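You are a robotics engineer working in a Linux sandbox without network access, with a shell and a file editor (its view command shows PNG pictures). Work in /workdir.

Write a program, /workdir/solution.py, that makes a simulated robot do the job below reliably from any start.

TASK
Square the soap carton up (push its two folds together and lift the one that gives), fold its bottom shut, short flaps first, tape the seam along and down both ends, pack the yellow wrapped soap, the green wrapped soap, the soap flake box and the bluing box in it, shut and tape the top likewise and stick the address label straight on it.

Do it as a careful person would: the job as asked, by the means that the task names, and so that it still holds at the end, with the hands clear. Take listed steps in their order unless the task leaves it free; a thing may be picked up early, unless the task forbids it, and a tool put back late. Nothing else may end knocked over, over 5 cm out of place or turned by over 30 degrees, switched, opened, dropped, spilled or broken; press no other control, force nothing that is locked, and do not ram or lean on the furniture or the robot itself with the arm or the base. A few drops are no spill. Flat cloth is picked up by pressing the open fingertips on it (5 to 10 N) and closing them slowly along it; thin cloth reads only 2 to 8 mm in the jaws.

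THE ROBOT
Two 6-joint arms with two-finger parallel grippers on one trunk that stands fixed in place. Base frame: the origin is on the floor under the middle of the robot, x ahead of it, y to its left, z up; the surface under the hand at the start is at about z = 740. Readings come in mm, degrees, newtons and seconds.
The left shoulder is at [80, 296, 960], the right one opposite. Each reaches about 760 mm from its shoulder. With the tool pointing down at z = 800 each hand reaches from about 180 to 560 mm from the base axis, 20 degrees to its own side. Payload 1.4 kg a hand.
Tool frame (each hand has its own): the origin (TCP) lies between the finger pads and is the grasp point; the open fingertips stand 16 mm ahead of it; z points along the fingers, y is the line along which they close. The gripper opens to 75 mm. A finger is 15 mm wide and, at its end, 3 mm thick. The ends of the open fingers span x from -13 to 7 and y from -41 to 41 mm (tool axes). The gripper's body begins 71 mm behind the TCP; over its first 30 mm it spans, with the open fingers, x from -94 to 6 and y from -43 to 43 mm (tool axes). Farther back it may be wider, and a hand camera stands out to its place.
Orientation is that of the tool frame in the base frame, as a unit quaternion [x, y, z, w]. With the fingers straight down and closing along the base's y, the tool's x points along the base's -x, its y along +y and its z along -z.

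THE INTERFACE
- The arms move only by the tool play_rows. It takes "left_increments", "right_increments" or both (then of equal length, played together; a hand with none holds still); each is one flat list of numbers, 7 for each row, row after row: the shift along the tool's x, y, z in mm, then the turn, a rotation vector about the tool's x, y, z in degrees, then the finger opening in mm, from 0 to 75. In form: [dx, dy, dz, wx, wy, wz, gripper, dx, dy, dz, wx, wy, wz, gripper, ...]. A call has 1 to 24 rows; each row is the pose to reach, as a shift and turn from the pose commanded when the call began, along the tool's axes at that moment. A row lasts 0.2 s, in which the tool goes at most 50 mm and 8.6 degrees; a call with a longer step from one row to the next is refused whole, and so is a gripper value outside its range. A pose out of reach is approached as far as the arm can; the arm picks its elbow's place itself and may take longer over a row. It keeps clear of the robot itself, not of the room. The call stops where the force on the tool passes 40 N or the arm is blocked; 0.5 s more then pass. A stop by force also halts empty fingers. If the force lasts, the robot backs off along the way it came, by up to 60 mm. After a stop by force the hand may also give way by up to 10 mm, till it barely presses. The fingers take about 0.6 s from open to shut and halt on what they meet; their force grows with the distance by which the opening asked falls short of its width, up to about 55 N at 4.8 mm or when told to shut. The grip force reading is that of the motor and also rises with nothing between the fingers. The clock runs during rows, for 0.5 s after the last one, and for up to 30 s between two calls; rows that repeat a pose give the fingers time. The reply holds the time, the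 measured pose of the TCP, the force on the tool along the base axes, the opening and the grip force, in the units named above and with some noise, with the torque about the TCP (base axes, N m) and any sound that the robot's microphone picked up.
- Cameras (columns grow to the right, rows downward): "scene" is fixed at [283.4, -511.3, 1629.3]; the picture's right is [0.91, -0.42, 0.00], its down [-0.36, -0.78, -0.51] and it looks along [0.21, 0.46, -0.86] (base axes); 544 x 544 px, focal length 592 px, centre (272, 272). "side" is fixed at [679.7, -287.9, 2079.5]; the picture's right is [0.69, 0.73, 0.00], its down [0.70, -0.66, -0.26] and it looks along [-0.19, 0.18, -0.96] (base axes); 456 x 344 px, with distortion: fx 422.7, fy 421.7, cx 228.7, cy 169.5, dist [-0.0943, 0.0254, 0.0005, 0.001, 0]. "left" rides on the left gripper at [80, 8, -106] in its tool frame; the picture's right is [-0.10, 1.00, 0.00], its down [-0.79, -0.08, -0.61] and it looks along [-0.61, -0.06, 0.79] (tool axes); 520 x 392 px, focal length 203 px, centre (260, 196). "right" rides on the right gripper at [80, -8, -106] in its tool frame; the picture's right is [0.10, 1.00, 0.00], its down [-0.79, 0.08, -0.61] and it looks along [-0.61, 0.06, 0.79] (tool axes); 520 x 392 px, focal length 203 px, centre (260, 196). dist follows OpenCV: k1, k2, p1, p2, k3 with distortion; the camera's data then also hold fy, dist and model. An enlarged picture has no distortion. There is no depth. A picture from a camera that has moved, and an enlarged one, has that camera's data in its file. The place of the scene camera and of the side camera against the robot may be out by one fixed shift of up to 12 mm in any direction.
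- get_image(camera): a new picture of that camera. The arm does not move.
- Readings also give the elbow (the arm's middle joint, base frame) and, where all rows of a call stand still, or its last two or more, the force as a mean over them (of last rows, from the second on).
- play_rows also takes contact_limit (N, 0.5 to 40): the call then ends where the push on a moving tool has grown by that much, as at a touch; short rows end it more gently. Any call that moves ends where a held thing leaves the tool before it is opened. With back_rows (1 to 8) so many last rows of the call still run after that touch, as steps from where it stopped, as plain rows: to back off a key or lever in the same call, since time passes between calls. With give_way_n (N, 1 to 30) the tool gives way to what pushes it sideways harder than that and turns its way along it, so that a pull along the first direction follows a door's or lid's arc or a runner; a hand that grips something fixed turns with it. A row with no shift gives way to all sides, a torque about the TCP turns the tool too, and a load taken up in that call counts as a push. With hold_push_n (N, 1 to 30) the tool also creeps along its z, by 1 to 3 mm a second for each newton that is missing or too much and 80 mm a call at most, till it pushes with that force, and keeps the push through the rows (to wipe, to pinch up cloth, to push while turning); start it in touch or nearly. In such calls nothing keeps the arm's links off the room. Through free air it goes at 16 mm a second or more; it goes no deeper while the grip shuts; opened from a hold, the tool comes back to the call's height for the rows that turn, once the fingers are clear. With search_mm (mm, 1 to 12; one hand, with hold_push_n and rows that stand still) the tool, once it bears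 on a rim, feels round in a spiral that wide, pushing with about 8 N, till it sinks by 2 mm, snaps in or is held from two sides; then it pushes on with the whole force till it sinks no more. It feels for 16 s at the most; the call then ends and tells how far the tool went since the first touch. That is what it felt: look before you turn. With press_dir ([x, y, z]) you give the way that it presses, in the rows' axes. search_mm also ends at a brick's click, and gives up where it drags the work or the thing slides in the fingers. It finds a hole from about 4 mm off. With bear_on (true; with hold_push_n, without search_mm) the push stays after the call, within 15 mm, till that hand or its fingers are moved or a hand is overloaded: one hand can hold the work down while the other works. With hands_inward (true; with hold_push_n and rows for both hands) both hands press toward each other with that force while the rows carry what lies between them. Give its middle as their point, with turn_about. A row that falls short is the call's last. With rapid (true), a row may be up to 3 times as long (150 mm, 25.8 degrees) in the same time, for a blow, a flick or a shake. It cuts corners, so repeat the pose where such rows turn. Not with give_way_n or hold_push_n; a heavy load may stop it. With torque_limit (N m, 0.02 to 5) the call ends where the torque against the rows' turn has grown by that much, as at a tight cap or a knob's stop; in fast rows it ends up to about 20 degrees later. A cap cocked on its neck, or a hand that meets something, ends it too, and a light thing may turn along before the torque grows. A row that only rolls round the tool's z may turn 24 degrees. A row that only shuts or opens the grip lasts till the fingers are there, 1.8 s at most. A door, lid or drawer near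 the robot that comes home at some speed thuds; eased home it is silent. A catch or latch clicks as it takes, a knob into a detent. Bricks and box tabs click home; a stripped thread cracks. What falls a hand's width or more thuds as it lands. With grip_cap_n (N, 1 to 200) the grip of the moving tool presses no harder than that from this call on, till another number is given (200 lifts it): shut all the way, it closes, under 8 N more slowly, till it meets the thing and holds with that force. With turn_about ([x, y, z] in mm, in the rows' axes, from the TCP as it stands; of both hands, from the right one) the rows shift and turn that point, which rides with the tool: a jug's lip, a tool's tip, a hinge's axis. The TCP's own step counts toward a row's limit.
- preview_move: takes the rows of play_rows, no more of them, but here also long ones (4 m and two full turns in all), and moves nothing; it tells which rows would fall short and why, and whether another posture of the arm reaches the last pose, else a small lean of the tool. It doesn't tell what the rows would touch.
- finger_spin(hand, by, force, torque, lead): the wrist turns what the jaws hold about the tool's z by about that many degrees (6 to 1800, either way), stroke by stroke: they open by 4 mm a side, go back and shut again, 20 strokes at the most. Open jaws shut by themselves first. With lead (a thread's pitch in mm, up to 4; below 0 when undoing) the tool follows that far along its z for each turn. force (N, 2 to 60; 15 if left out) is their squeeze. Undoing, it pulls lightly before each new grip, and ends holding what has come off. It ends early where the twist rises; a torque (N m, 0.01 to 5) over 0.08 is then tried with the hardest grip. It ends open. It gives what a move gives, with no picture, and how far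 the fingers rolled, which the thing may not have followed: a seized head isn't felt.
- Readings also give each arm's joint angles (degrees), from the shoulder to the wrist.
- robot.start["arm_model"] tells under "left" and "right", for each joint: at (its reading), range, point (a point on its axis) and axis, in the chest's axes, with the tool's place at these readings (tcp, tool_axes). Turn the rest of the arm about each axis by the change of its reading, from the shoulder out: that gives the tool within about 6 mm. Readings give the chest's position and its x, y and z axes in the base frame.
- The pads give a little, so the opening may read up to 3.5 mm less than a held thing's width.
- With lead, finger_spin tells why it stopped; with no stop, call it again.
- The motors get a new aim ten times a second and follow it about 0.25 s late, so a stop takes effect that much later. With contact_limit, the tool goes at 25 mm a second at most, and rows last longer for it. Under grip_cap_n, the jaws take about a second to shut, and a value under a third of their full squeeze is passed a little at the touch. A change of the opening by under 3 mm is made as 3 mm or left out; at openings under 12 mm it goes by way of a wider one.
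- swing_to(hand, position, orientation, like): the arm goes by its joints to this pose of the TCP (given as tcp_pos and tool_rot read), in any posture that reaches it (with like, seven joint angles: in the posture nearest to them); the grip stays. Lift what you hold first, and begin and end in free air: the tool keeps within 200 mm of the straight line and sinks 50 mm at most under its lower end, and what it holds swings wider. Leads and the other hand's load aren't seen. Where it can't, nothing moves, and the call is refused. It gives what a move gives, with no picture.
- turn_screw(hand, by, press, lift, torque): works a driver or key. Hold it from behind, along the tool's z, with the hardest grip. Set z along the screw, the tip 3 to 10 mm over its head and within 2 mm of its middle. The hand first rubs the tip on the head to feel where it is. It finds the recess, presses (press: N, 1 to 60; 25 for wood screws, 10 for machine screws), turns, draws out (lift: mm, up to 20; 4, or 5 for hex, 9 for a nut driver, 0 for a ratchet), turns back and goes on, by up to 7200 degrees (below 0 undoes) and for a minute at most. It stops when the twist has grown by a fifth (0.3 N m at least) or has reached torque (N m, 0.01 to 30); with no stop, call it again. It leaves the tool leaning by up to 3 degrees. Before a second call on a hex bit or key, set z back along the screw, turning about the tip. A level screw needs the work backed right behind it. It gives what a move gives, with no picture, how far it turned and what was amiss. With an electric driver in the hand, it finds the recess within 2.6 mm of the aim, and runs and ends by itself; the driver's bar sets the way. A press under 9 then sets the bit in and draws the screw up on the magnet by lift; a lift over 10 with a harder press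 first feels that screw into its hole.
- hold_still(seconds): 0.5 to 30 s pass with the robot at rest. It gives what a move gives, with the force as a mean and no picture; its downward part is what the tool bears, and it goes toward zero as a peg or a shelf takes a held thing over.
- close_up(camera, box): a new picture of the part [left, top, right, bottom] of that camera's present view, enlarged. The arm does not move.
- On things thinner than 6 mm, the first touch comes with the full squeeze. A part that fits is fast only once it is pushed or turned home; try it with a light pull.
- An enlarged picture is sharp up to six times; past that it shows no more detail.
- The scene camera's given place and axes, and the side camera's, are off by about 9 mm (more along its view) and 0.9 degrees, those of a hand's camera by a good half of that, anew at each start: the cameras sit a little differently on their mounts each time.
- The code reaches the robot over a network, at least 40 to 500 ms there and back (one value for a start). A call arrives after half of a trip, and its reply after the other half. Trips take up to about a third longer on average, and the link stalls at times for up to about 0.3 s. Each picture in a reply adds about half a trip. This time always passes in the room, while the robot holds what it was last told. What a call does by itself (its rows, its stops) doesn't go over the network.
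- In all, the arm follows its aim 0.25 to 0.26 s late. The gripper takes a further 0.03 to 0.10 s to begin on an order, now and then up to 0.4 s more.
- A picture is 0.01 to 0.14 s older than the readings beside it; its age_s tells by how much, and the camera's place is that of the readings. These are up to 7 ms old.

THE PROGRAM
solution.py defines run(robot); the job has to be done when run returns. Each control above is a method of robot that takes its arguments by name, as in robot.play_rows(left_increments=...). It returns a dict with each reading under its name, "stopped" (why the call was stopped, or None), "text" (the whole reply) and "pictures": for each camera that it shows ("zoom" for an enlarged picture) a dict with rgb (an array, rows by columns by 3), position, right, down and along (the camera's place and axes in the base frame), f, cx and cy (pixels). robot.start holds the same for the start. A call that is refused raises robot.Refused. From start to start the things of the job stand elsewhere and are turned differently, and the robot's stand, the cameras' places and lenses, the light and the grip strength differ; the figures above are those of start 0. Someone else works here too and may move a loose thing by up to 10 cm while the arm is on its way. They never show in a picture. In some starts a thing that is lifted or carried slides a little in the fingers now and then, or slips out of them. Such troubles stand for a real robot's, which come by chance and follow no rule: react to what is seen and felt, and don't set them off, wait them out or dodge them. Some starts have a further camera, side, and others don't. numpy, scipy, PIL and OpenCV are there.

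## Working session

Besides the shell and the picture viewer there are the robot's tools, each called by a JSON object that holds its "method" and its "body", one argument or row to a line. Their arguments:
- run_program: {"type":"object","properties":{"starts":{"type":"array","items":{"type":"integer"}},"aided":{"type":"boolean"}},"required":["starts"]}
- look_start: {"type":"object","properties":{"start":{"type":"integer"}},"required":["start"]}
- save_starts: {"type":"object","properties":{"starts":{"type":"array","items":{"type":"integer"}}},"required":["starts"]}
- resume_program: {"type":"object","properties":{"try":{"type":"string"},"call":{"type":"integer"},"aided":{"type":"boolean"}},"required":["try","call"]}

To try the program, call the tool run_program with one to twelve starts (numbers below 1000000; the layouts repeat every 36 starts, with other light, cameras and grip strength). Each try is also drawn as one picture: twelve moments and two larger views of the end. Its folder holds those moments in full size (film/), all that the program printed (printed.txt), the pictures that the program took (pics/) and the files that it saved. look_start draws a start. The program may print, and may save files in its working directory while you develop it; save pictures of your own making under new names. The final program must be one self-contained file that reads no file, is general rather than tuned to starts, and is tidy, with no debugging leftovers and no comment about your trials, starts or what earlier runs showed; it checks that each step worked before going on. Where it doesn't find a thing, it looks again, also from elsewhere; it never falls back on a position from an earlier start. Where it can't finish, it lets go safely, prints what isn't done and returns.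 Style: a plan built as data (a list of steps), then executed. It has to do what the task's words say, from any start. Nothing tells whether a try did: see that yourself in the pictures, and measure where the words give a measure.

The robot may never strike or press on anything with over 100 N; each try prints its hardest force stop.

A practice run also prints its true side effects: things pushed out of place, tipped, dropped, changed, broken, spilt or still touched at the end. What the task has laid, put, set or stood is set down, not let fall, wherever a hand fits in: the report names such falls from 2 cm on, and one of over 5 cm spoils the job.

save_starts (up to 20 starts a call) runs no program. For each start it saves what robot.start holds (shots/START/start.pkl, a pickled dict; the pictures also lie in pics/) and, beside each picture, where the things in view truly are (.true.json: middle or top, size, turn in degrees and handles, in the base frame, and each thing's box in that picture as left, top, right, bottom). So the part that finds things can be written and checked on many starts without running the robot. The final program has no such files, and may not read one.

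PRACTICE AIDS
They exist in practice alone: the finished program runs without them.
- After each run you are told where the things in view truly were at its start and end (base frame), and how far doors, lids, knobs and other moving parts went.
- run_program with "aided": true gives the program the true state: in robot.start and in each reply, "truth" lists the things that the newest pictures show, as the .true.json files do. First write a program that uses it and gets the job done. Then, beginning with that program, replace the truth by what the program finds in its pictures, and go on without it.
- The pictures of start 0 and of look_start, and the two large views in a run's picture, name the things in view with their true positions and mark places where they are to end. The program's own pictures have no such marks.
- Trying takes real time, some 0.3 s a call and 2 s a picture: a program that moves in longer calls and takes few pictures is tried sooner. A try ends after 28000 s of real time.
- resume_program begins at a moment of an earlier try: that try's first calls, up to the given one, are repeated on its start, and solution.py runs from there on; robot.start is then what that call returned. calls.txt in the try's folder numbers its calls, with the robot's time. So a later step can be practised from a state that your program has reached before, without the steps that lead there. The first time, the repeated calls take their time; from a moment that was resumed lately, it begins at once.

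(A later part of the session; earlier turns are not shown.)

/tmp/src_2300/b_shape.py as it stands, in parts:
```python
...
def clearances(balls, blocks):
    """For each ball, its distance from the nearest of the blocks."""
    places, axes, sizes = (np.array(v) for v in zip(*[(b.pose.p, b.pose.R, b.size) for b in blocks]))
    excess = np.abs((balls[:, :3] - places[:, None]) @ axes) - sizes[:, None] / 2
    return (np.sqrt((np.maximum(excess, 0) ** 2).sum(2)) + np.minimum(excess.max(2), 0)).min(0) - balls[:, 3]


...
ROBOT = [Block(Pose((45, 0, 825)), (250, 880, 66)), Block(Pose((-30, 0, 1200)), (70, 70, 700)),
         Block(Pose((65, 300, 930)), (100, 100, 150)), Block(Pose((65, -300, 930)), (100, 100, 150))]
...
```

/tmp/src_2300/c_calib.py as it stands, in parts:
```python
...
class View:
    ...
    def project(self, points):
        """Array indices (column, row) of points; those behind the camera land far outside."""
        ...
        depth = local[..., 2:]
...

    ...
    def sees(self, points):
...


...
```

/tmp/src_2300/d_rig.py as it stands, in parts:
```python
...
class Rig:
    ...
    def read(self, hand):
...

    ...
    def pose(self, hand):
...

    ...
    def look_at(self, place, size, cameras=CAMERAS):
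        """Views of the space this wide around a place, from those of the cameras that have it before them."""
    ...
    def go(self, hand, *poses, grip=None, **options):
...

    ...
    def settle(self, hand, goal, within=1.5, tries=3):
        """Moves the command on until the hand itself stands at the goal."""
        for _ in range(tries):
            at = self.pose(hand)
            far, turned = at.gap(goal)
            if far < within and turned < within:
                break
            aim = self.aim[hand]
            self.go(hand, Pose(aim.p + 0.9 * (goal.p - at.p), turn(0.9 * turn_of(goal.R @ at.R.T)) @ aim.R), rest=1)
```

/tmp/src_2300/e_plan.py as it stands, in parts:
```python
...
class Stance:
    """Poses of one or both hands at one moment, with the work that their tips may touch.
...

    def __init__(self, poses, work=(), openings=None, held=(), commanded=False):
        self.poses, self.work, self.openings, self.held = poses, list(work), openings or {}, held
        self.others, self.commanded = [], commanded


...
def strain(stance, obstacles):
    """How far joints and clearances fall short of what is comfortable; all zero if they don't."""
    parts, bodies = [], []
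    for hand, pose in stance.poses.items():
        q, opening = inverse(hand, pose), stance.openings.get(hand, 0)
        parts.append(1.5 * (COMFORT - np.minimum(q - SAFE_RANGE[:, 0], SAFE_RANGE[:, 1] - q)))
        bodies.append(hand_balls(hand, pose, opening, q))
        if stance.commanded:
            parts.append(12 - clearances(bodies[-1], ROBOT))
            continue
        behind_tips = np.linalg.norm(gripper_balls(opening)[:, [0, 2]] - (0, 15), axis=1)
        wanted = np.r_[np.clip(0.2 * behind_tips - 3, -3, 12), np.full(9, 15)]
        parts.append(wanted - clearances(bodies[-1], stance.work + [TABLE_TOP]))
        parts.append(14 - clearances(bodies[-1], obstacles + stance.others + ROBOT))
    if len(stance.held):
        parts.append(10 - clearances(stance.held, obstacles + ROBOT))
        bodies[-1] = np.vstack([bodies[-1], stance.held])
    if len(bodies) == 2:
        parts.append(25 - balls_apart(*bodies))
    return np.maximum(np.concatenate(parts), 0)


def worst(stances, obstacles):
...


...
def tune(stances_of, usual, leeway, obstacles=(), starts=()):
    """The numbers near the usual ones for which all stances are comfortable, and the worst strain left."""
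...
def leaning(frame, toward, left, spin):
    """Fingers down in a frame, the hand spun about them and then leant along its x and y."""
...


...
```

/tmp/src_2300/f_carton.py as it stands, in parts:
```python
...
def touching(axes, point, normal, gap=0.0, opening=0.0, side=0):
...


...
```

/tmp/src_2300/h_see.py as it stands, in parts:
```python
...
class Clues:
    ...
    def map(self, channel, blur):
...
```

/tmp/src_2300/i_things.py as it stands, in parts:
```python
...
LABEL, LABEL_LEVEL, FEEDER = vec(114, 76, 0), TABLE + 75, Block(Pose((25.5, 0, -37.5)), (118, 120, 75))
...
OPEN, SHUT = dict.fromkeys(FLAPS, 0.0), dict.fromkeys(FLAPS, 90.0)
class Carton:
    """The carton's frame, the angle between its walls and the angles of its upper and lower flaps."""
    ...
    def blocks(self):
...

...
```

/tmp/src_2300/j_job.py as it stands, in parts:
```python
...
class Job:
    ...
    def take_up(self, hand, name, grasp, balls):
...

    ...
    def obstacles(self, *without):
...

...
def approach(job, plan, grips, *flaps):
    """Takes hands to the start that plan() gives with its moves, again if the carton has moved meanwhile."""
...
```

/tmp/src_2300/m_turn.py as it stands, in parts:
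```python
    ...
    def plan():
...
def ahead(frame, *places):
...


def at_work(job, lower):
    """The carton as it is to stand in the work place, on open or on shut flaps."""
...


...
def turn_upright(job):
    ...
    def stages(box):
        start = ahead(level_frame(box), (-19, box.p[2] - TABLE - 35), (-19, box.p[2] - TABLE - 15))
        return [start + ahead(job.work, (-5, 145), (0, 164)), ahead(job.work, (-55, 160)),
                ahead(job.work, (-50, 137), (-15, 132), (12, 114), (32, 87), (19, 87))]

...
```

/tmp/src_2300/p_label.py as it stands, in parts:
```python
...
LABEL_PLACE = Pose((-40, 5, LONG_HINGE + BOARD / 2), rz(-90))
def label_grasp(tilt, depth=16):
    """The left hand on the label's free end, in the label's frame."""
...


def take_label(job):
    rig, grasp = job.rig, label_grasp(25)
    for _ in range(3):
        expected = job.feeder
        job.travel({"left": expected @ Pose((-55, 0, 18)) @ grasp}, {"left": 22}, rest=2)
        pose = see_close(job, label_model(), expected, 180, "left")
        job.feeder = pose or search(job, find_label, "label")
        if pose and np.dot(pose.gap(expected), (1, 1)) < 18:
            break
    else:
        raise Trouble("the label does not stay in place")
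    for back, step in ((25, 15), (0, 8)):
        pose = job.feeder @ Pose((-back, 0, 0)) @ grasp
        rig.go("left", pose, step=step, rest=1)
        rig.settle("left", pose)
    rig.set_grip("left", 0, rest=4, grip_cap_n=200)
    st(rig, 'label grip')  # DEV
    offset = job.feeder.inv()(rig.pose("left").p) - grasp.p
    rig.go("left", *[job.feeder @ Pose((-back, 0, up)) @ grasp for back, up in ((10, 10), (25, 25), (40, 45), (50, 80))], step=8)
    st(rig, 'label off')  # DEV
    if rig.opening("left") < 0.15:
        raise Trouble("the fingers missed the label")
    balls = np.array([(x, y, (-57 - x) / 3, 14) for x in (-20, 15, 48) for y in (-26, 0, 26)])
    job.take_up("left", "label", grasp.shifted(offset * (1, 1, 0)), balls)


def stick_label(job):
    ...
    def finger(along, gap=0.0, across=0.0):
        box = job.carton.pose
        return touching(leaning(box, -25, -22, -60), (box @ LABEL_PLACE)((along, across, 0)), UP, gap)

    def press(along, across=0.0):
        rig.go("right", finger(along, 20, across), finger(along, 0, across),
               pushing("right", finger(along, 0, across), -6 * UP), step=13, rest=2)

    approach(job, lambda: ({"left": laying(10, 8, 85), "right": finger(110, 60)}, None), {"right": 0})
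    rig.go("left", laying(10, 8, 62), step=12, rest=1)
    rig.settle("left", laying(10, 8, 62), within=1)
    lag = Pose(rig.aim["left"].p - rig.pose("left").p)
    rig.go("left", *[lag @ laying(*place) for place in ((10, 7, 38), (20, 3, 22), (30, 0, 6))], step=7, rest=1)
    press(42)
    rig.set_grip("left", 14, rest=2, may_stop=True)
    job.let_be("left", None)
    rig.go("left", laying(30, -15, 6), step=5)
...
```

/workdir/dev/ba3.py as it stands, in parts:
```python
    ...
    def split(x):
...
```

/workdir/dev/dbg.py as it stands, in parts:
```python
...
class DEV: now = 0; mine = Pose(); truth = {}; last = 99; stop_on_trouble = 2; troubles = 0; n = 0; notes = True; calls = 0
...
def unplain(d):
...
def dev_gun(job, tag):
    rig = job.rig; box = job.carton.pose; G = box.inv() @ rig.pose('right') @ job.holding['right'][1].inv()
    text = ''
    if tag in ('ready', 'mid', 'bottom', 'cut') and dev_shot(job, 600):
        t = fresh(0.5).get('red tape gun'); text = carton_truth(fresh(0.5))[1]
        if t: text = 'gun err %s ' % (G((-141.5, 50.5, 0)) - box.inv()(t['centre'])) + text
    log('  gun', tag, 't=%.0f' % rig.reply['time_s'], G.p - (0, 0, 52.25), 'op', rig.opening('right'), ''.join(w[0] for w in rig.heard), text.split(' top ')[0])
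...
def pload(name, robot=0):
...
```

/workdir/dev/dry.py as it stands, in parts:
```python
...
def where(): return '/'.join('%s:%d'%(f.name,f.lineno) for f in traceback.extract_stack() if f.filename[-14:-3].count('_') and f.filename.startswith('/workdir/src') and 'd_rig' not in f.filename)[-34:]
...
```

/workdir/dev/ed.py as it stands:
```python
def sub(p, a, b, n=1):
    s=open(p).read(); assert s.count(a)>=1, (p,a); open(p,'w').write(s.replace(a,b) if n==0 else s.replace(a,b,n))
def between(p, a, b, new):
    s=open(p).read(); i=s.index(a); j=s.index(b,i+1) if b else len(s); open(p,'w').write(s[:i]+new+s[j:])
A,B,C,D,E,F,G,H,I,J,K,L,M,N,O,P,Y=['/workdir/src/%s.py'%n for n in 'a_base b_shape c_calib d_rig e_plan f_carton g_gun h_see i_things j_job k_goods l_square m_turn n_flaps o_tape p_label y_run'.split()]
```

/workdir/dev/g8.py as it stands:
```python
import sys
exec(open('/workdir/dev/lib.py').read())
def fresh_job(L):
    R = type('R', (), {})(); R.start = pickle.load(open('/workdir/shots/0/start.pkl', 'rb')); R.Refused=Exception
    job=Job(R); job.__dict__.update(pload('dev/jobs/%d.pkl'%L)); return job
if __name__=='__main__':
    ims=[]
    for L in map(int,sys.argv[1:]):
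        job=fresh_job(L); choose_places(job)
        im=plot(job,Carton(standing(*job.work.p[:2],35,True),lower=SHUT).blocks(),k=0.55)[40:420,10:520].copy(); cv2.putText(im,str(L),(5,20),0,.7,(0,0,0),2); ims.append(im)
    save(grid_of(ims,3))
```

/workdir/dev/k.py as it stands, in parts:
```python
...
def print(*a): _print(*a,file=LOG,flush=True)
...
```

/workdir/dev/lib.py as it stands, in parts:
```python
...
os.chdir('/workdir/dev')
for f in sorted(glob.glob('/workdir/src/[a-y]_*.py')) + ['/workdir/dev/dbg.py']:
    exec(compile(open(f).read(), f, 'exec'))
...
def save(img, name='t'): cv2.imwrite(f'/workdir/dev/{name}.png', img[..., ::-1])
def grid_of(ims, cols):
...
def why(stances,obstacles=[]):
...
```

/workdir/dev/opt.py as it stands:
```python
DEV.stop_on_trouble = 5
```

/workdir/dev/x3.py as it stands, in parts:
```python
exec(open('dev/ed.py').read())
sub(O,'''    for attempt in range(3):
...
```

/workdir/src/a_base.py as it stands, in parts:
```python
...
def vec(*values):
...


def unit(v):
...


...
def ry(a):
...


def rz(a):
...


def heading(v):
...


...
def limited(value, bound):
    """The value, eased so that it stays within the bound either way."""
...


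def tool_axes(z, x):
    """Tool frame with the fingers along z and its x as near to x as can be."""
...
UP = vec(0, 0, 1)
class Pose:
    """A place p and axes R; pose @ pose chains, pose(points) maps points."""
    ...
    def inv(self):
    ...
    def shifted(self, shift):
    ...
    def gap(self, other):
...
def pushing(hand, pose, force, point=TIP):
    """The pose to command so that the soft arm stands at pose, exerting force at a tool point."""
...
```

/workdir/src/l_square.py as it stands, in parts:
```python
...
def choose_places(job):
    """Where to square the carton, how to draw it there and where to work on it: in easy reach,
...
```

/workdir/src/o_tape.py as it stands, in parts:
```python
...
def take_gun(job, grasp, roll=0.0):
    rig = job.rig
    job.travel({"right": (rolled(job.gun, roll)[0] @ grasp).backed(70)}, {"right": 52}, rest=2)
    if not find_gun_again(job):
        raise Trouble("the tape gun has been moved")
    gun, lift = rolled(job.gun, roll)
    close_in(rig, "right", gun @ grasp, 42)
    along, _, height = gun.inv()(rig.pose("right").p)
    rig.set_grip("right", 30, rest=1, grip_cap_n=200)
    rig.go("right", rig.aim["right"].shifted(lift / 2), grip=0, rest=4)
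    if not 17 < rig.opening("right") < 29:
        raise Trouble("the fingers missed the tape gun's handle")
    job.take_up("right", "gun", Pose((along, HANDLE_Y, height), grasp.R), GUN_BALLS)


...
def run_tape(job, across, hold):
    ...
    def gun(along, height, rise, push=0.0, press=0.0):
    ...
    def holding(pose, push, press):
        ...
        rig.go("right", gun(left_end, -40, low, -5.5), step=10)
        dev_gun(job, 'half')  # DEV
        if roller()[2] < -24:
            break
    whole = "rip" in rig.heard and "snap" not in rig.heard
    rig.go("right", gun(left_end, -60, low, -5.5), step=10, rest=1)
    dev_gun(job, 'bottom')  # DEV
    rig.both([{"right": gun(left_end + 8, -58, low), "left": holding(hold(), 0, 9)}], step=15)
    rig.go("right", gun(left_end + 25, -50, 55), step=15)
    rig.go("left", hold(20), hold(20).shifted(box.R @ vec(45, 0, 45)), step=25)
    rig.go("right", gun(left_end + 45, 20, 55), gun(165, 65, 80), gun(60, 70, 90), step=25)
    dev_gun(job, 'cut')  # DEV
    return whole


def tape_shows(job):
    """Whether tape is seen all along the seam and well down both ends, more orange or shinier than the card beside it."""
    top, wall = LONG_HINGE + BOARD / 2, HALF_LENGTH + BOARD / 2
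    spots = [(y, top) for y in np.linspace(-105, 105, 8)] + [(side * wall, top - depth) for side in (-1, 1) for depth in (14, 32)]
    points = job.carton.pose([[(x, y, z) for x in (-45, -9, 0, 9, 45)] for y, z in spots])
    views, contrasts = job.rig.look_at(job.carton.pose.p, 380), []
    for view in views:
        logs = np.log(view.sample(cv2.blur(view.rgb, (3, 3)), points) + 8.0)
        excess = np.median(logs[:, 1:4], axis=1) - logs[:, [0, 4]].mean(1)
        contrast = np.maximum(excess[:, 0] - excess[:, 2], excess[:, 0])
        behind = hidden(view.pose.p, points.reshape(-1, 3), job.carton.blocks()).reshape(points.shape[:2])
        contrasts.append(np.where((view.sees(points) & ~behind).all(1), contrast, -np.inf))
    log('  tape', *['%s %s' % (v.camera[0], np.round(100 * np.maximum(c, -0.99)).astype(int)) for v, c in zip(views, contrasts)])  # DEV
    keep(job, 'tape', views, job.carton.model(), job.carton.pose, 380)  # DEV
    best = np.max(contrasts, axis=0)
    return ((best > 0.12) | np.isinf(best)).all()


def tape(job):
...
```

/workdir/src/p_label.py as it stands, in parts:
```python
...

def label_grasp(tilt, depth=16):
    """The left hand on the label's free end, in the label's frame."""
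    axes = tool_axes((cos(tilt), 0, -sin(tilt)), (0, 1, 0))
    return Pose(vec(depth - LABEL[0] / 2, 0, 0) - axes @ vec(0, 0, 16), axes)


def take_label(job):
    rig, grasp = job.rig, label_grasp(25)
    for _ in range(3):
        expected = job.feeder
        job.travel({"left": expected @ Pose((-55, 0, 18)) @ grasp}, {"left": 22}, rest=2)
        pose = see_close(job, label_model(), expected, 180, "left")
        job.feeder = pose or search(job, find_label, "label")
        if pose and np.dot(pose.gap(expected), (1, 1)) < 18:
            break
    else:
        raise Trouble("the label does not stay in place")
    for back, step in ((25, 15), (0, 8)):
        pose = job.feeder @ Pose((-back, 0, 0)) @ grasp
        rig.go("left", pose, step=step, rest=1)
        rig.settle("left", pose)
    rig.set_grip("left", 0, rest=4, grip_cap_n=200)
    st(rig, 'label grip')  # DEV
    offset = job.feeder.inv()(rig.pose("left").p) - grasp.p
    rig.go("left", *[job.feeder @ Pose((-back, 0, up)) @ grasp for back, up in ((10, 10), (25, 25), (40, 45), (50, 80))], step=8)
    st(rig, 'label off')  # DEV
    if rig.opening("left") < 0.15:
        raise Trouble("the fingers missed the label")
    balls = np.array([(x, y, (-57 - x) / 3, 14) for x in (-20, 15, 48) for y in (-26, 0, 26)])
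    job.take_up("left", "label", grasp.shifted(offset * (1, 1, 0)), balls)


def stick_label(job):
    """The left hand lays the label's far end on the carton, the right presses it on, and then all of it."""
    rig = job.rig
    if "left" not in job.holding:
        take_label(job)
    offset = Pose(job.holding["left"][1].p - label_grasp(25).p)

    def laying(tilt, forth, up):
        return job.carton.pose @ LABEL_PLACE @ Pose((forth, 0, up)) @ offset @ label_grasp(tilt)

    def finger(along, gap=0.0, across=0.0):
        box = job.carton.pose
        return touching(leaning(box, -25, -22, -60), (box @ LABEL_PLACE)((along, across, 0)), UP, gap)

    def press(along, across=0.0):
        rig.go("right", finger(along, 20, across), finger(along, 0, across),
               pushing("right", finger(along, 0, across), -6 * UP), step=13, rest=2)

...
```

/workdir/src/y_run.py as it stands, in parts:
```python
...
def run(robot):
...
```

```bash
cd /workdir
W=175 dev/lg 071 78 "19 stick" | grep -v "_carton\| r t=" | head -30; W=175 dev/lg 071 78 "the fingers missed the bluing" | grep "_thing" | head -2; for s in 77 79; do W=175 dev/lg 071 $s "19 stick" | grep "_thing\|label grip l\|label on c"; done
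```

```text
--- 19 stick the label on
 v1054_thing m=0.77 sl [599.5 1.2 815 ] moved 2 0.5 address label err [0.7 1.8 0 ] 0.6 tilt 0
 LAG l 65 F 16.1 settle
 LAG l 99 F 17.9 settle
 LAG l 123 F 22.3 settle
 LAG l 60 F 8.9 settle
 LAG l 92 F 12.7 settle
 LAG l 114 F 17.1 settle
 LAG l 114 F 16.8 set_grip
 label grip l t=1070 p [553.9 -9.5 842.6] err [35.9 -37.1 89.7] [-15.9 -14 1.6] F [-1.3 1.7 16.7] op 0.0 room 44
 label off l t=1075 p [493 -0.1 894.7] err [-1 0.7 -7.1] [0.4 0.5 -0 ] F [4.2 -4.4 -2.6] op 0.0 room 40
TROUBLE stick the label on the fingers missed the label [('stick_label', 2460), ('take_label', 2451)]
 l t=1075 p [493 -0.1 894.7] err [-1 0.7 -7.1] [0.4 0.5 -0 ] F [4.2 -4.4 -2.6] op 0.0 room 40
 v1086_thing m=0.78 sl [599.5 0.5 815 ] moved 1 0.0 address label err [0.7 1.1 0 ] 0.6 tilt 0
 LAG l 64 F 15.8 settle
 LAG l 94 F 18.1 settle
 LAG l 128 F 21.8 settle
 LAG l 61 F 8.0 settle
 label grip l t=1102 p [544.1 -3.9 822.8] err [9.3 -14.6 35.6] [-3.5 -5.5 -0 ] F [-2.2 -0.9 8.2] op 0.0 room 46
 label off l t=1106 p [493.4 -0.4 896.4] err [-0.6 1.1 -5.4] [0.3 0.2 -0.1] F [1.9 -1.2 -1.6] op 0.0 room 40
TROUBLE stick the label on the fingers missed the label [('stick_label', 2460), ('take_label', 2451)]
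 l t=1106 p [493.4 -0.4 896.4] err [-0.6 1.1 -5.4] [0.3 0.2 -0.1] F [1.9 -1.2 -1.6] op 0.0 room 40
 v1117_thing m=0.80 sl [599.5 0.5 815 ] moved 0 0.0 address label err [0.7 1.1 0 ] 0.6 tilt 0
 label grip l t=1127 p [547.1 -2.1 831 ] err [1.8 -3 9.4] [0.4 -1.3 -0 ] F [-3.6 1.7 2.6] op 0.3 room 44
 label off l t=1130 p [492.4 -1.2 896.3] err [-1.6 0.3 -5.5] [0.3 0.6 -0.1] F [2.1 -1.8 -1.9] op 0.3 room 40
DONE 19 stick the label on call 653 t=1168.8 real 1410 cpu 185
--- 20 check the label
label on carton [3 -0.8 0 ] (np.float64(3.132491021535417), np.float64(0.0)) 0.6476398304386964
DONE 20 check the label call 661 t=1177.6 real 1422 cpu 189
 v0776_thing m=0.25 sr [308.8 94 756 ] moved 13 16.0 bluing box err [-0.7 -64 0 ] 17.5 tilt 0
 v0781_thing m=0.86 sr [308.2 161.8 756 ] moved 0 0.0 bluing box err [-1.2 3.7 0 ] 1.5 tilt 0
 v1238_thing m=0.61 sl [650.2 232.5 815 ] moved 1 0.5 address label err [1.1 -0.2 0 ] -0.1 tilt 0
 label grip l t=1248 p [596.9 228.7 827 ] err [1.8 -0.3 8 ] [-0.1 -1.7 0.6] F [-3.2 0.2 2 ] op 0.3 room 37
DONE 19 stick the label on call 700 t=1290.8 real 1555 cpu 222
label on carton [1.5 0.7 0 ] (np.float64(1.6770509831248424), np.float64(0.6526151793013041)) 0.6325425839433336
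 v1031_thing m=0.71 sl [628 187.5 815 ] moved 1 0.5 address label err [-0.6 0.5 0 ] 0.6 tilt 0
 label grip l t=1043 p [574.9 190.1 828.7] err [3 -0.6 9.3] [-0.2 -1.7 0.3] F [-4.1 2.2 2.4] op 0.3 room 35
DONE 19 stick the label on call 583 t=1082.3 real 1302 cpu 179
label on carton [7.2 -2.5 0 ] (np.float64(7.591113225344488), np.float64(0.0)) 0.5598922198631037
```

```bash
cd /workdir; for r in "071 76" "071 77" "071 78" "071 79" "066 1" "066 2" "066 3"; do echo == $r; W=400 dev/lg $r "9 turn it up" | grep "^ carry\|^ pinched" | head -9 | awk '/TRUE/{print $1,$3,$4,$5,"top",$(NF>12?9:9),$10,$11; next} {printf "%s z=%s  ", $2, $7}' ; done
```

```text
== 071 76
l z=856.8]  r z=858.2]  pinched [421.9 -154.4 879.8] top [1 -2 -100]
l z=916  r z=916.6]  carry [412.5 -206.1 848 top top [-19 -10
l z=915.3]  r z=911.9]  carry [387.9 -217.8 843.4] top [-52 -35 78]
== 071 77
l z=853.1]  r z=853.5]  pinched [423.4 -142.9 881.4] top [0 -3 -100]
l z=911.7]  r z=913  carry [451 -160.2 845.1] top [-77 -58 26]
l z=910.2]  r z=907.1]  carry [413.3 -182.8 843.9] top [-80 -60 7]
== 071 78
l z=853.3]  r z=853.7]  pinched [398.1 -144.7 877 top top [0 0
l z=910.8]  r z=921.2]  carry [435.9 -165.2 861.6] top [-70 -48 53]
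l z=910.2]  r z=911.1]  carry [377.7 -204.9 848.6] top [-46 -31 83]
== 071 79
l z=853.7]  r z=852.2]  pinched [401.9 -159.5 877.2] top [0 -1 -100]
l z=912.9]  r z=913.9]  carry [412.4 -181.5 840.8] top [-43 -30 85]
l z=914.4]  r z=909.7]  carry [378.6 -203.6 839.4] top [-58 -41 70]
== 066 1
l z=854.3]  r z=854  pinched [411.4 -163 877.8] top [0 -1 -100]
l z=912.6]  r z=915.7]  carry [407.8 -185 851.7] top [-23 -17 96]
l z=911.5]  r z=911.4]  carry [375.5 -204.8 849.1] top [-48 -34 81]
== 066 2
l z=855.1]  r z=854.9]  pinched [405 -165.4 877.5] top [0 -1 -100]
l z=910.4]  r z=918.3]  carry [436 -167.2 859.1] top [-72 -48 50]
l z=911.1]  r z=909.5]  carry [367.3 -214.2 843.8] top [-38 -22 90]
== 066 3
l z=852.4]  r z=853  pinched [414.6 -169.4 880.2] top [1 -2 -100]
l z=910.5]  r z=918.9]  carry [403.4 -189.7 848.4] top [-23 -11 97]
l z=908.9]  r z=910.3]  carry [372.7 -205.6 842.1] top [-48 -32 82]
```

```bash
cd /workdir; export OMP_NUM_THREADS=1; ls runs/071_start77/*tape*.pkl runs/071_start76/*tape*.pkl; cat > /tmp/v.py <<'E'
exec(open('/workdir/dev/lib.py').read())
ims=[]
for f in sorted(glob.glob('runs/071_start77/*tape.pkl'))[:2]+sorted(glob.glob('runs/071_start76/*tape.pkl'))[:2]:
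    d=pload(f); v=unplain(d['views'][0 if '77/' in f else 1]); P=d['pose']((0,-123 if '77/' in f else 123,30))
    c=v.project(P); r=90*v.f/np.linalg.norm(P-v.pose.p); k=150/r
    ims.append(cv2.warpAffine(v.rgb, np.array([[k,0,150-k*c[0]],[0,k,150-k*c[1]]]),(300,300),flags=cv2.INTER_CUBIC))
save(grid_of(ims,4))
E
python3 /tmp/v.py
```

```text
runs/071_start76/v0634_tape.pkl
runs/071_start76/v0755_tape.pkl
runs/071_start77/v0465_tape.pkl
runs/071_start77/v0578_tape.pkl
runs/071_start77/v1202_tape.pkl
```

View /workdir/dev/t.png

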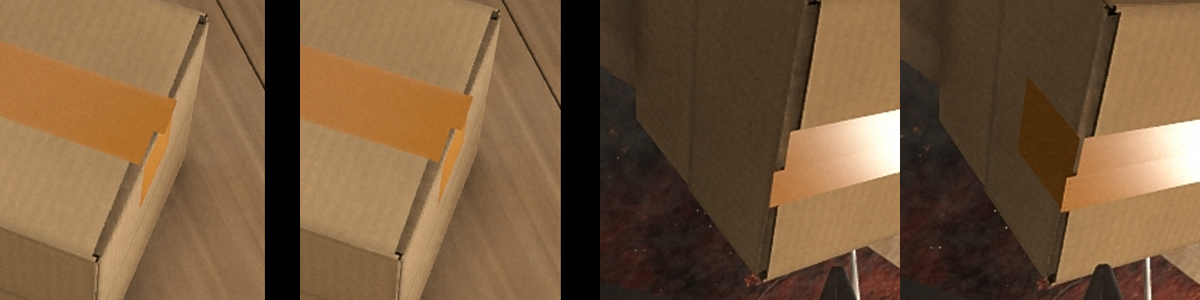

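```bash
cd /workdir; export OMP_NUM_THREADS=1 OPENBLAS_NUM_THREADS=1; cat > dev/g10.py <<'E'
__name__='x'
exec(open('/workdir/dev/g8.py').read())
def log(*a): pass
for L in range(36):
    job=fresh_job(L); choose_places(job); job.goods={}; job.carton=Carton(at_work(job,SHUT).pose,90,dict(SHUT),SHUT); out=[]
    for flip in (0,180):
        for tilt in (25,33):
            g=label_grasp(tilt)@Pose(R=rz(flip))
            S=[Stance({'left':job.feeder@Pose((-b,0,u))@g},openings={'left':22}) for b,u in ((55,18),(25,0),(0,0),(50,80))]
            out.append('%2.0f'%worst(S,job.obstacles('feeder')))
        box=job.carton.pose; R=touching(leaning(box,-25,-22,-60),(box@LABEL_PLACE)((42,0,0)),UP)
        S=[Stance({'left':box@LABEL_PLACE@Pose((f,0,u))@label_grasp(t)@Pose(R=rz(flip)),'right':R},job.carton.blocks()) for t,f,u in ((10,8,85),(10,7,38),(20,3,22),(30,0,6),(30,-75,45))]
        out.append('lay %2.0f |'%worst(S,job.obstacles('carton')))
    print(L,job.feeder.p[:2].round(),'%.0f'%heading(job.feeder.R[:,0]),*out)
    if L==0: why(S,job.obstacles('carton'))
E
python3 dev/g10.py | awk 'NR<12 || $0~/ ([5-9]|[1-9][0-9]) +[0-9]+ lay/'
```

```text
0 [553. 198.] 1  0  0 lay  0 |  8  2 lay  0 |
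    0 l [ 51  33 127 -59  86  89] finger 71 body 59(2) obst 86(16) strain 0.0
    0 r [ -6  27 107  41  57  20] finger 17 body 42(3) obst 117(0) strain 0.0
    1 l [ 51  42 127 -69  86  89] finger 24 body 16(2) obst 46(16) strain 0.0
    1 r [ -6  27 107  41  57  20] finger 17 body 42(3) obst 117(0) strain 0.0
    2 l [ 51  37 125 -52  86  89] finger 21 body 19(2) obst 52(16) strain 0.0
    2 r [ -6  27 107  41  57  20] finger 17 body 42(3) obst 117(0) strain 0.0
    3 l [ 51  35 121 -35  87  88] finger 14 body 20(2) obst 59(16) strain 0.0
    3 r [ -6  27 107  41  57  20] finger 17 body 42(3) obst 117(0) strain 0.0
    4 l [ 51  16 139 -35  86  88] finger 61 body 101(2) obst 81(16) strain 0.0
    4 r [ -6  27 107  41  57  20] finger 17 body 42(3) obst 117(0) strain 0.0
2 [620.  58.] 0 20 10 lay  0 |  4  8 lay  0 |
4 [549. 109.] 32 28 15 lay  0 | 86 87 lay  0 |
6 [600.  -0.] 1 28 30 lay  0 | 12 19 lay  0 |
8 [644. 123.] 18  0  0 lay  0 | 21 29 lay  0 |
9 [612.  68.] 5 24 13 lay  0 | 10 16 lay  0 |
10 [626. 100.] 20  3  0 lay  0 | 32 40 lay  0 |
11 [660. -14.] 12 28 21 lay  0 | 28 36 lay  0 |
13 [705.  77.] 22 11 51 lay  0 | 29 38 lay  0 |
16 [600.  54.] -2 24 20 lay  0 |  5  7 lay  0 |
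17 [613. -33.] -19 28 27 lay  0 |  5  0 lay  0 |
19 [680. -45.] -19 13  6 lay  0 |  3  0 lay  0 |
23 [652. -27.] -1 28 18 lay  0 |  7 13 lay  0 |
24 [665.  62.] 23  0  9 lay  0 | 39 48 lay  0 |
26 [569.  83.] 7 18 17 lay  0 | 15 22 lay  0 |
29 [570.   0.] 17 29 30 lay  0 | 55 62 lay  0 |
30 [560. -46.] 3 28 30 lay  0 | 29 36 lay  0 |
31 [630.  59.] 7 15  7 lay  0 | 13 19 lay  0 |
32 [634.  29.] -11 11  5 lay  0 |  2  0 lay  0 |
33 [502. 123.] 17  0  0 lay  0 | 45 51 lay  0 |
```

```bash
cd /workdir; export OMP_NUM_THREADS=1 OPENBLAS_NUM_THREADS=1; grep -n "FEEDER =\|LABEL =\|FEEDER,\|LABEL," src/i_things.py | head -3; cat > /tmp/e.py <<'E'
exec(open('dev/ed.py').read())
P='src/p_label.py'; O='src/o_tape.py'
between(P,'def label_grasp','def take_label','''def label_clamp(tilt):
    """The frame of the fingertips on the label's free end, in the label's frame; its x runs down between the pads."""
    return Pose((16 - LABEL[0] / 2, 0, 0), ry(tilt))


def label_grasp(swing, side, flipped):
    """The left hand on the label as it is taken, swung aside in the plane of its pads."""
    axes = rz(-swing) @ tool_axes((1, 0, 0), (0, -1 if flipped else 1, 0))
    return label_clamp(25) @ Pose(vec(0, limited(side, 20), 0) - axes @ vec(0, 0, 16), axes)


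def laying_label(job, grasp, tilt, forth, up):
    return job.carton.pose @ LABEL_PLACE @ Pose((forth, 0, up)) @ label_clamp(tilt) @ label_clamp(25).inv() @ grasp


def label_plan(job):
    """The grasp with which the hand keeps clear of the carton, at the feeder and in laying the label."""
    plans = []
    for flipped in (False, True):
        def stances(x):
            grasp = label_grasp(*x, flipped)
            taking = [job.feeder @ Pose((-back, 0, up)) @ grasp for back, up in ((55, 18), (25, 0), (0, 0), (50, 80))]
            laying = [laying_label(job, grasp, *place) for place in ((10, 8, 85), (10, 7, 38), (30, 0, 6), (30, -75, 45))]
            return ([Stance({"left": pose}, openings={"left": 22}) for pose in taking]
                    + [Stance({"left": pose}, job.carton.blocks(), commanded=True) for pose in laying])

        x, left = tune(stances, (0, 0), (16, 9), job.obstacles("feeder"), [(45, 10), (-30, 10)])
        plans.append((left + abs(x[0]) / 15 + 2 * flipped, label_grasp(*x, flipped)))
        log('  label', flipped, x, round(left, 1))  # DEV
    return min(plans, key=lambda plan: plan[0])[1]


''')
sub(P,'''    rig, grasp = job.rig, label_grasp(25)
    for _ in range(3):
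        expected = job.feeder
''','''    rig = job.rig
    for _ in range(3):
        expected, grasp = job.feeder, label_plan(job)
''')
sub(P,'np.dot(pose.gap(expected), (1, 1)) < 18','sum(pose.gap(expected)) < 18')
sub(P,'''    offset = Pose(job.holding["left"][1].p - label_grasp(25).p)

    def laying(tilt, forth, up):
        return job.carton.pose @ LABEL_PLACE @ Pose((forth, 0, up)) @ offset @ label_grasp(tilt)
''','''    laying = functools.partial(laying_label, job, job.holding["left"][1])
''')
sub('src/e_plan.py','''        if stance.commanded:
            parts.append(12 - clearances(bodies[-1], ROBOT))
            continue
        behind_tips''','''        if stance.commanded:
            parts.append(12 - clearances(bodies[-1], ROBOT))
            continue
        behind_tips''')
sub(P,'Stance({"left": pose}, job.carton.blocks(), commanded=True) for pose in laying','Stance({"left": pose}, commanded=True) for pose in laying')
sub('src/d_rig.py','''            if far < within and turned < within:
                break
            aim = self.aim[hand]
''','''            aim = self.aim[hand]
            if max(far, turned) < within or aim.gap(at)[0] > 30:
                break
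''')
sub('src/m_turn.py','''ahead(job.work, (-5, 145), (0, 164)), ahead(job.work, (-55, 160)),
                ahead(job.work, (-50, 137),''','''ahead(job.work, (-5, 145), (0, 180)), ahead(job.work, (-45, 178), (-55, 160)),
                ahead(job.work, (-50, 137),''')
sub(O,'''        contrasts.append(np.where((view.sees(points) & ~behind).all(1), contrast, -np.inf))''','''        facing = normals @ unit(view.pose.p - job.carton.pose.p) > 0.25
        contrasts.append(np.where((view.sees(points) & ~behind).all(1) & facing, contrast, -np.inf))''')
sub(O,'''    views, contrasts = job.rig.look_at(job.carton.pose.p, 380), []''','''    normals = np.array([UP if z == top else np.sign(y) * job.carton.pose.R[:, 1] for y, z in spots])
    views, contrasts = job.rig.look_at(job.carton.pose.p, 380), []''')
sub(O,'''        facing = normals @ unit(view.pose.p - job.carton.pose.p) > 0.25
''','''        rays = view.pose.p - points[:, 2]
        facing = (normals * rays).sum(1) > 0.14 * np.linalg.norm(rays, axis=1)
''')
sub(O,'''    rig.go("right", gun(left_end + 25, -50, 55), step=15)
''','''    dev_gun(job, 'c0')  # DEV
    rig.go("right", gun(left_end + 25, -50, 55), step=15)
    dev_gun(job, 'c1')  # DEV
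''')
sub(O,'''    rig.go("right", gun(left_end + 45, 20, 55),''','''    dev_gun(job, 'c2')  # DEV
    rig.go("right", gun(left_end + 45, 20, 55),''')
sub('dev/dbg.py',"('ready', 'mid', 'bottom', 'cut')","('ready', 'mid', 'bottom', 'c0', 'c1', 'c2', 'cut')")
E
python3 /tmp/e.py; cat > dev/g10.py <<'E'
__name__='x'
exec(open('/workdir/dev/g8.py').read())
for L in range(36):
    def log(*a): pass
    job=fresh_job(L); choose_places(job); job.goods={}; job.carton=Carton(at_work(job,SHUT).pose,90,dict(SHUT),SHUT); out=[]
    def log(*a): out.append(' '.join(map(str,a[2:])))
    g=label_plan(job); box=job.carton.pose; R=touching(leaning(box,-25,-22,-60),(box@LABEL_PLACE)((42,0,0)),UP)
    S=[Stance({'left':laying_label(job,g,t,f,u),'right':R},job.carton.blocks()) for t,f,u in ((10,8,85),(10,7,38),(20,3,22),(30,0,6),(30,-75,45))]
    print(L,*out,'lay %.0f'%worst(S,job.obstacles('carton')),sep=' | ')
E
python3 dev/g10.py | grep -v "| \[-\?0\. -\?0\.\] 0.0 |.*|.*lay 0"; cat > /tmp/v.py <<'E'
exec(open('/workdir/dev/lib.py').read())
for r in ('071_start77','071_start76','071_start78','071_start79','066_start2','066_start3'):
  for f in sorted(glob.glob('runs/%s/*tape.pkl'%r)):
    d=pload(f); o=[]
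    for v in map(unplain,d['views']):
        for s in (-1,1):
            P=d['pose']((0,s*123,30)); o.append('%s%+d %.2f'%(v.camera[0],s,s*d['pose'].R[:,1]@unit(v.pose.p-P)))
    print(r,*[x for x in o if not x.split()[1].startswith('-')])
E
python3 /tmp/v.py
```

```text
6:LABEL, LABEL_LEVEL, FEEDER = vec(114, 76, 0), TABLE + 75, Block(Pose((25.5, 0, -37.5)), (118, 120, 75))
2 | [11.1  5.4] 0.0 | [4.4 0.4] 0.1 | lay 0
4 | [33.7  7.3] 0.4 | [ 45.2 -18.8] 13.9 | lay 3
6 | [45.8  8.3] 1.2 | [18.3  1.2] 0.5 | lay 15
9 | [17.5  3.9] 0.4 | [14.5  0.9] 0.4 | lay 0
10 | [-0.7  7.9] 0.8 | [43.8  5.3] 2.1 | lay 0
11 | [47.2 20.6] 15.0 | [43.6  4.9] 2.5 | lay 27
13 | [2.2 0.2] 0.0 | [47.6  5.8] 2.6 | lay 0
16 | [12.3  3.7] 0.2 | [ 4.2 -1.5] 0.1 | lay 0
17 | [27.6  5.3] 0.3 | [7.5 0. ] 0.2 | lay 1
19 | [14.5  0.5] 0.2 | [2.5 0.2] 0.0 | lay 0
23 | [46.3  6.5] 0.5 | [12.5  0.7] 0.4 | lay 9
26 | [9.3 2.9] 0.1 | [19.9  1.4] 0.5 | lay 0
29 | [54.7 33.8] 20.8 | [54.5  9. ] 6.4 | lay 27
30 | [55.1 28.5] 7.2 | [39.9  3.9] 1.6 | lay 27
31 | [23.6  3.7] 0.1 | [19.4  1.3] 0.5 | lay 0
32 | [6.  1.7] 0.8 | [1.4 0.1] 0.0 | lay 0
071_start77 s-1 0.11 l+1 0.36
071_start77 s-1 0.09 l+1 0.35
071_start77 s-1 0.12 l+1 0.48
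071_start76 s+1 0.51 l+1 0.45
071_start76 s+1 0.51 l+1 0.46
071_start78 s-1 0.43 l+1 0.42
071_start78 s-1 0.44 l+1 0.51
071_start79 s+1 0.80 l+1 0.46
071_start79 s+1 0.79 l+1 0.48
066_start2 s-1 0.22 l+1 0.44
066_start2 s-1 0.19 l+1 0.47
066_start3 s-1 0.13 l+1 0.46
066_start3 s-1 0.14 l+1 0.45
```

```bash
cd /workdir; export OMP_NUM_THREADS=1 OPENBLAS_NUM_THREADS=1; cat > /tmp/e.py <<'E'
exec(open('dev/ed.py').read())
P='src/p_label.py'; O='src/o_tape.py'
between(P,'def label_grasp','def take_label','''def label_grip(swing, side, flipped):
    """The left hand in the frame of its fingertips, swung aside in the plane of the pads."""
    axes = rz(-swing) @ tool_axes((1, 0, 0), (0, -1 if flipped else 1, 0))
    return Pose(vec(0, limited(side, 20), 0) - axes @ vec(0, 0, 16), axes)


def laying_label(job, grip, tilt, forth, up):
    return job.carton.pose @ LABEL_PLACE @ Pose((forth, 0, up)) @ label_clamp(tilt) @ grip


def on_label(job, along, gap=0.0):
    """The closed right hand on the label as it lies on the carton."""
    box = job.carton.pose
    return touching(leaning(box, -25, -22, -60), (box @ LABEL_PLACE)((along, 0, 0)), UP, gap)


def label_plan(job):
    """The clamp and grip with which the hand keeps clear of the carton, at the feeder and in laying the label."""
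    plans = []
    for flipped in (False, True):
        def stances(x):
            clamp, grip = label_clamp(25 + limited(x[2], 18)), label_grip(*x[:2], flipped)
            for back, up in ((55, 18), (25, 0), (0, 0), (50, 80)):
                yield Stance({"left": job.feeder @ Pose((-back, 0, up)) @ clamp @ grip}, openings={"left": 22})
            for place in ((10, 8, 85), (10, 7, 38), (20, 3, 22), (30, 0, 6), (30, -75, 45)):
                stance = Stance({"left": laying_label(job, grip, *place), "right": on_label(job, 42)}, job.carton.blocks())
                stance.others = []
                yield stance

        x, left = tune(stances, (0, 0, 0), (16, 9, 5), job.obstacles("feeder", "carton"), [(40, 10, 10), (-20, 10, 10)])
        plans.append((left + np.abs(x) @ (0.06, 0, 0.2) + 2 * flipped, label_clamp(25 + limited(x[2], 18)), label_grip(*x[:2], flipped)))
        log('  label', flipped, x, round(left, 1))  # DEV
    return min(plans, key=lambda plan: plan[0])[1:]


''')
sub(P,'''                yield Stance({"left": job.feeder @ Pose((-back, 0, up)) @ clamp @ grip}, openings={"left": 22})
''','''                pose = job.feeder @ Pose((-back, 0, up)) @ clamp @ grip
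                yield Stance({"left": pose}, openings={"left": 22}, others=job.carton.blocks())
''')
sub(P,'''                stance = Stance({"left": laying_label(job, grip, *place), "right": on_label(job, 42)}, job.carton.blocks())
                stance.others = []
                yield stance
''','''                yield Stance({"left": laying_label(job, grip, *place), "right": on_label(job, 42)}, job.carton.blocks())
''')
sub('src/e_plan.py','''held=(), commanded=False):''','''held=(), others=(), commanded=False):''')
sub('src/e_plan.py','''self.others, self.commanded = [], commanded''','''self.others, self.commanded = list(others), commanded''')
sub(P,'''        expected, grasp = job.feeder, label_plan(job)
''','''        expected, (clamp, grip) = job.feeder, label_plan(job)
        grasp = clamp @ grip
''')
sub(P,'''job.take_up("left", "label", grasp.shifted(offset * (1, 1, 0)), balls)''','''job.take_up("left", "label", label_clamp(25) @ grip.shifted(offset * (1, 1, 0)), balls)''')
between(P,'''    laying = functools.partial(laying_label''','''    approach(job, lambda''','''    laying = functools.partial(laying_label, job, label_clamp(25).inv() @ job.holding["left"][1])
    finger = functools.partial(on_label, job)

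    def press(along):
        rig.go("right", finger(along, 20), finger(along), pushing("right", finger(along), -6 * UP), step=13, rest=2)

''')
sub(O,'> 0.14 * np.linalg.norm(rays','> 0.17 * np.linalg.norm(rays')
sub('dev/g10.py','g=label_plan(job)','g=label_plan(job)[1]')
E
python3 /tmp/e.py; python3 dev/g10.py | grep -v "| \[ *-\?0\. *-\?0\. *-\?0\.\] 0.0 |.*|.*lay 0"; sed -n '/^def take_label/,/^def stick_label/p' src/p_label.py | tail -12
```

```text
2 | [11.7  2.5  0.7] 0.2 | [4.  0.3 0.2] 0.2 | lay 0
4 | [27.5  4.4 12.4] 2.1 | [ 17.5  33.4 -18. ] 14.6 | lay 1
6 | [31.  15.5 17.7] 3.4 | [ 7.5 13.8 -0.7] 4.4 | lay 3
9 | [15.4  4.   2.3] 1.3 | [ 6.5 11.4 -2.6] 2.1 | lay 0
10 | [-3.   1.1  1.5] 0.1 | [ 9.1 22.9 -9.3] 11.9 | lay 0
11 | [28.4  8.  12.6] 1.7 | [10.8 24.8 -4.2] 10.2 | lay 2
13 | [ 2.1  0.2 -0.1] 0.0 | [  6.2   3.1 -16.7] 1.9 | lay 0
16 | [12.5  3.5  0.1] 0.1 | [ 3.7 -0.1  0.2] 0.1 | lay 0
17 | [26.4  6.7  1.7] 0.9 | [3.4 0.  1.1] 0.1 | lay 0
19 | [12.7  2.2  0.8] 0.2 | [1.7 0.2 0.4] 0.0 | lay 0
23 | [25.8  5.4  9. ] 0.9 | [ 6.5  7.6 -0.4] 2.4 | lay 1
26 | [9.3 2.9 0.1] 0.1 | [ 5.9  5.2 -8.3] 1.6 | lay 0
29 | [41.4 33.3 36.1] 11.7 | [17.1 31.9 -6.6] 15.0 | lay 14
30 | [37.1 27.4 26.9] 8.4 | [11.1 26.5 -3.6] 9.9 | lay 7
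31 | [-12.9  10.3   4. ] 2.4 | [ 7.  14.9 -2.8] 3.4 | lay 2
32 | [6.  1.7 0.1] 0.8 | [1.2 0.1 0.2] 0.0 | lay 0
    rig.set_grip("left", 0, rest=4, grip_cap_n=200)
    st(rig, 'label grip')  # DEV
    offset = job.feeder.inv()(rig.pose("left").p) - grasp.p
    rig.go("left", *[job.feeder @ Pose((-back, 0, up)) @ grasp for back, up in ((10, 10), (25, 25), (40, 45), (50, 80))], step=8)
    st(rig, 'label off')  # DEV
    if rig.opening("left") < 0.15:
        raise Trouble("the fingers missed the label")
    balls = np.array([(x, y, (-57 - x) / 3, 14) for x in (-20, 15, 48) for y in (-26, 0, 26)])
    job.take_up("left", "label", label_clamp(25) @ grip.shifted(offset * (1, 1, 0)), balls)


def stick_label(job):
```

```bash
cd /workdir; sed -i 's/stop_on_trouble = 5/stop_on_trouble = 8/' dev/opt.py
./mk dev/opt.py; export OMP_NUM_THREADS=1; python3 dev/dry.py 29
```

```text
23:19:41
layout 29 sim 945 s, 127 pics, cpu 79 g* y* g b 
   turn it bottom up: {'l~robot': -11} 
   tape the top: {'l~feeder': -3} 
   stick the label on: {'strain label_plan': -15}
```

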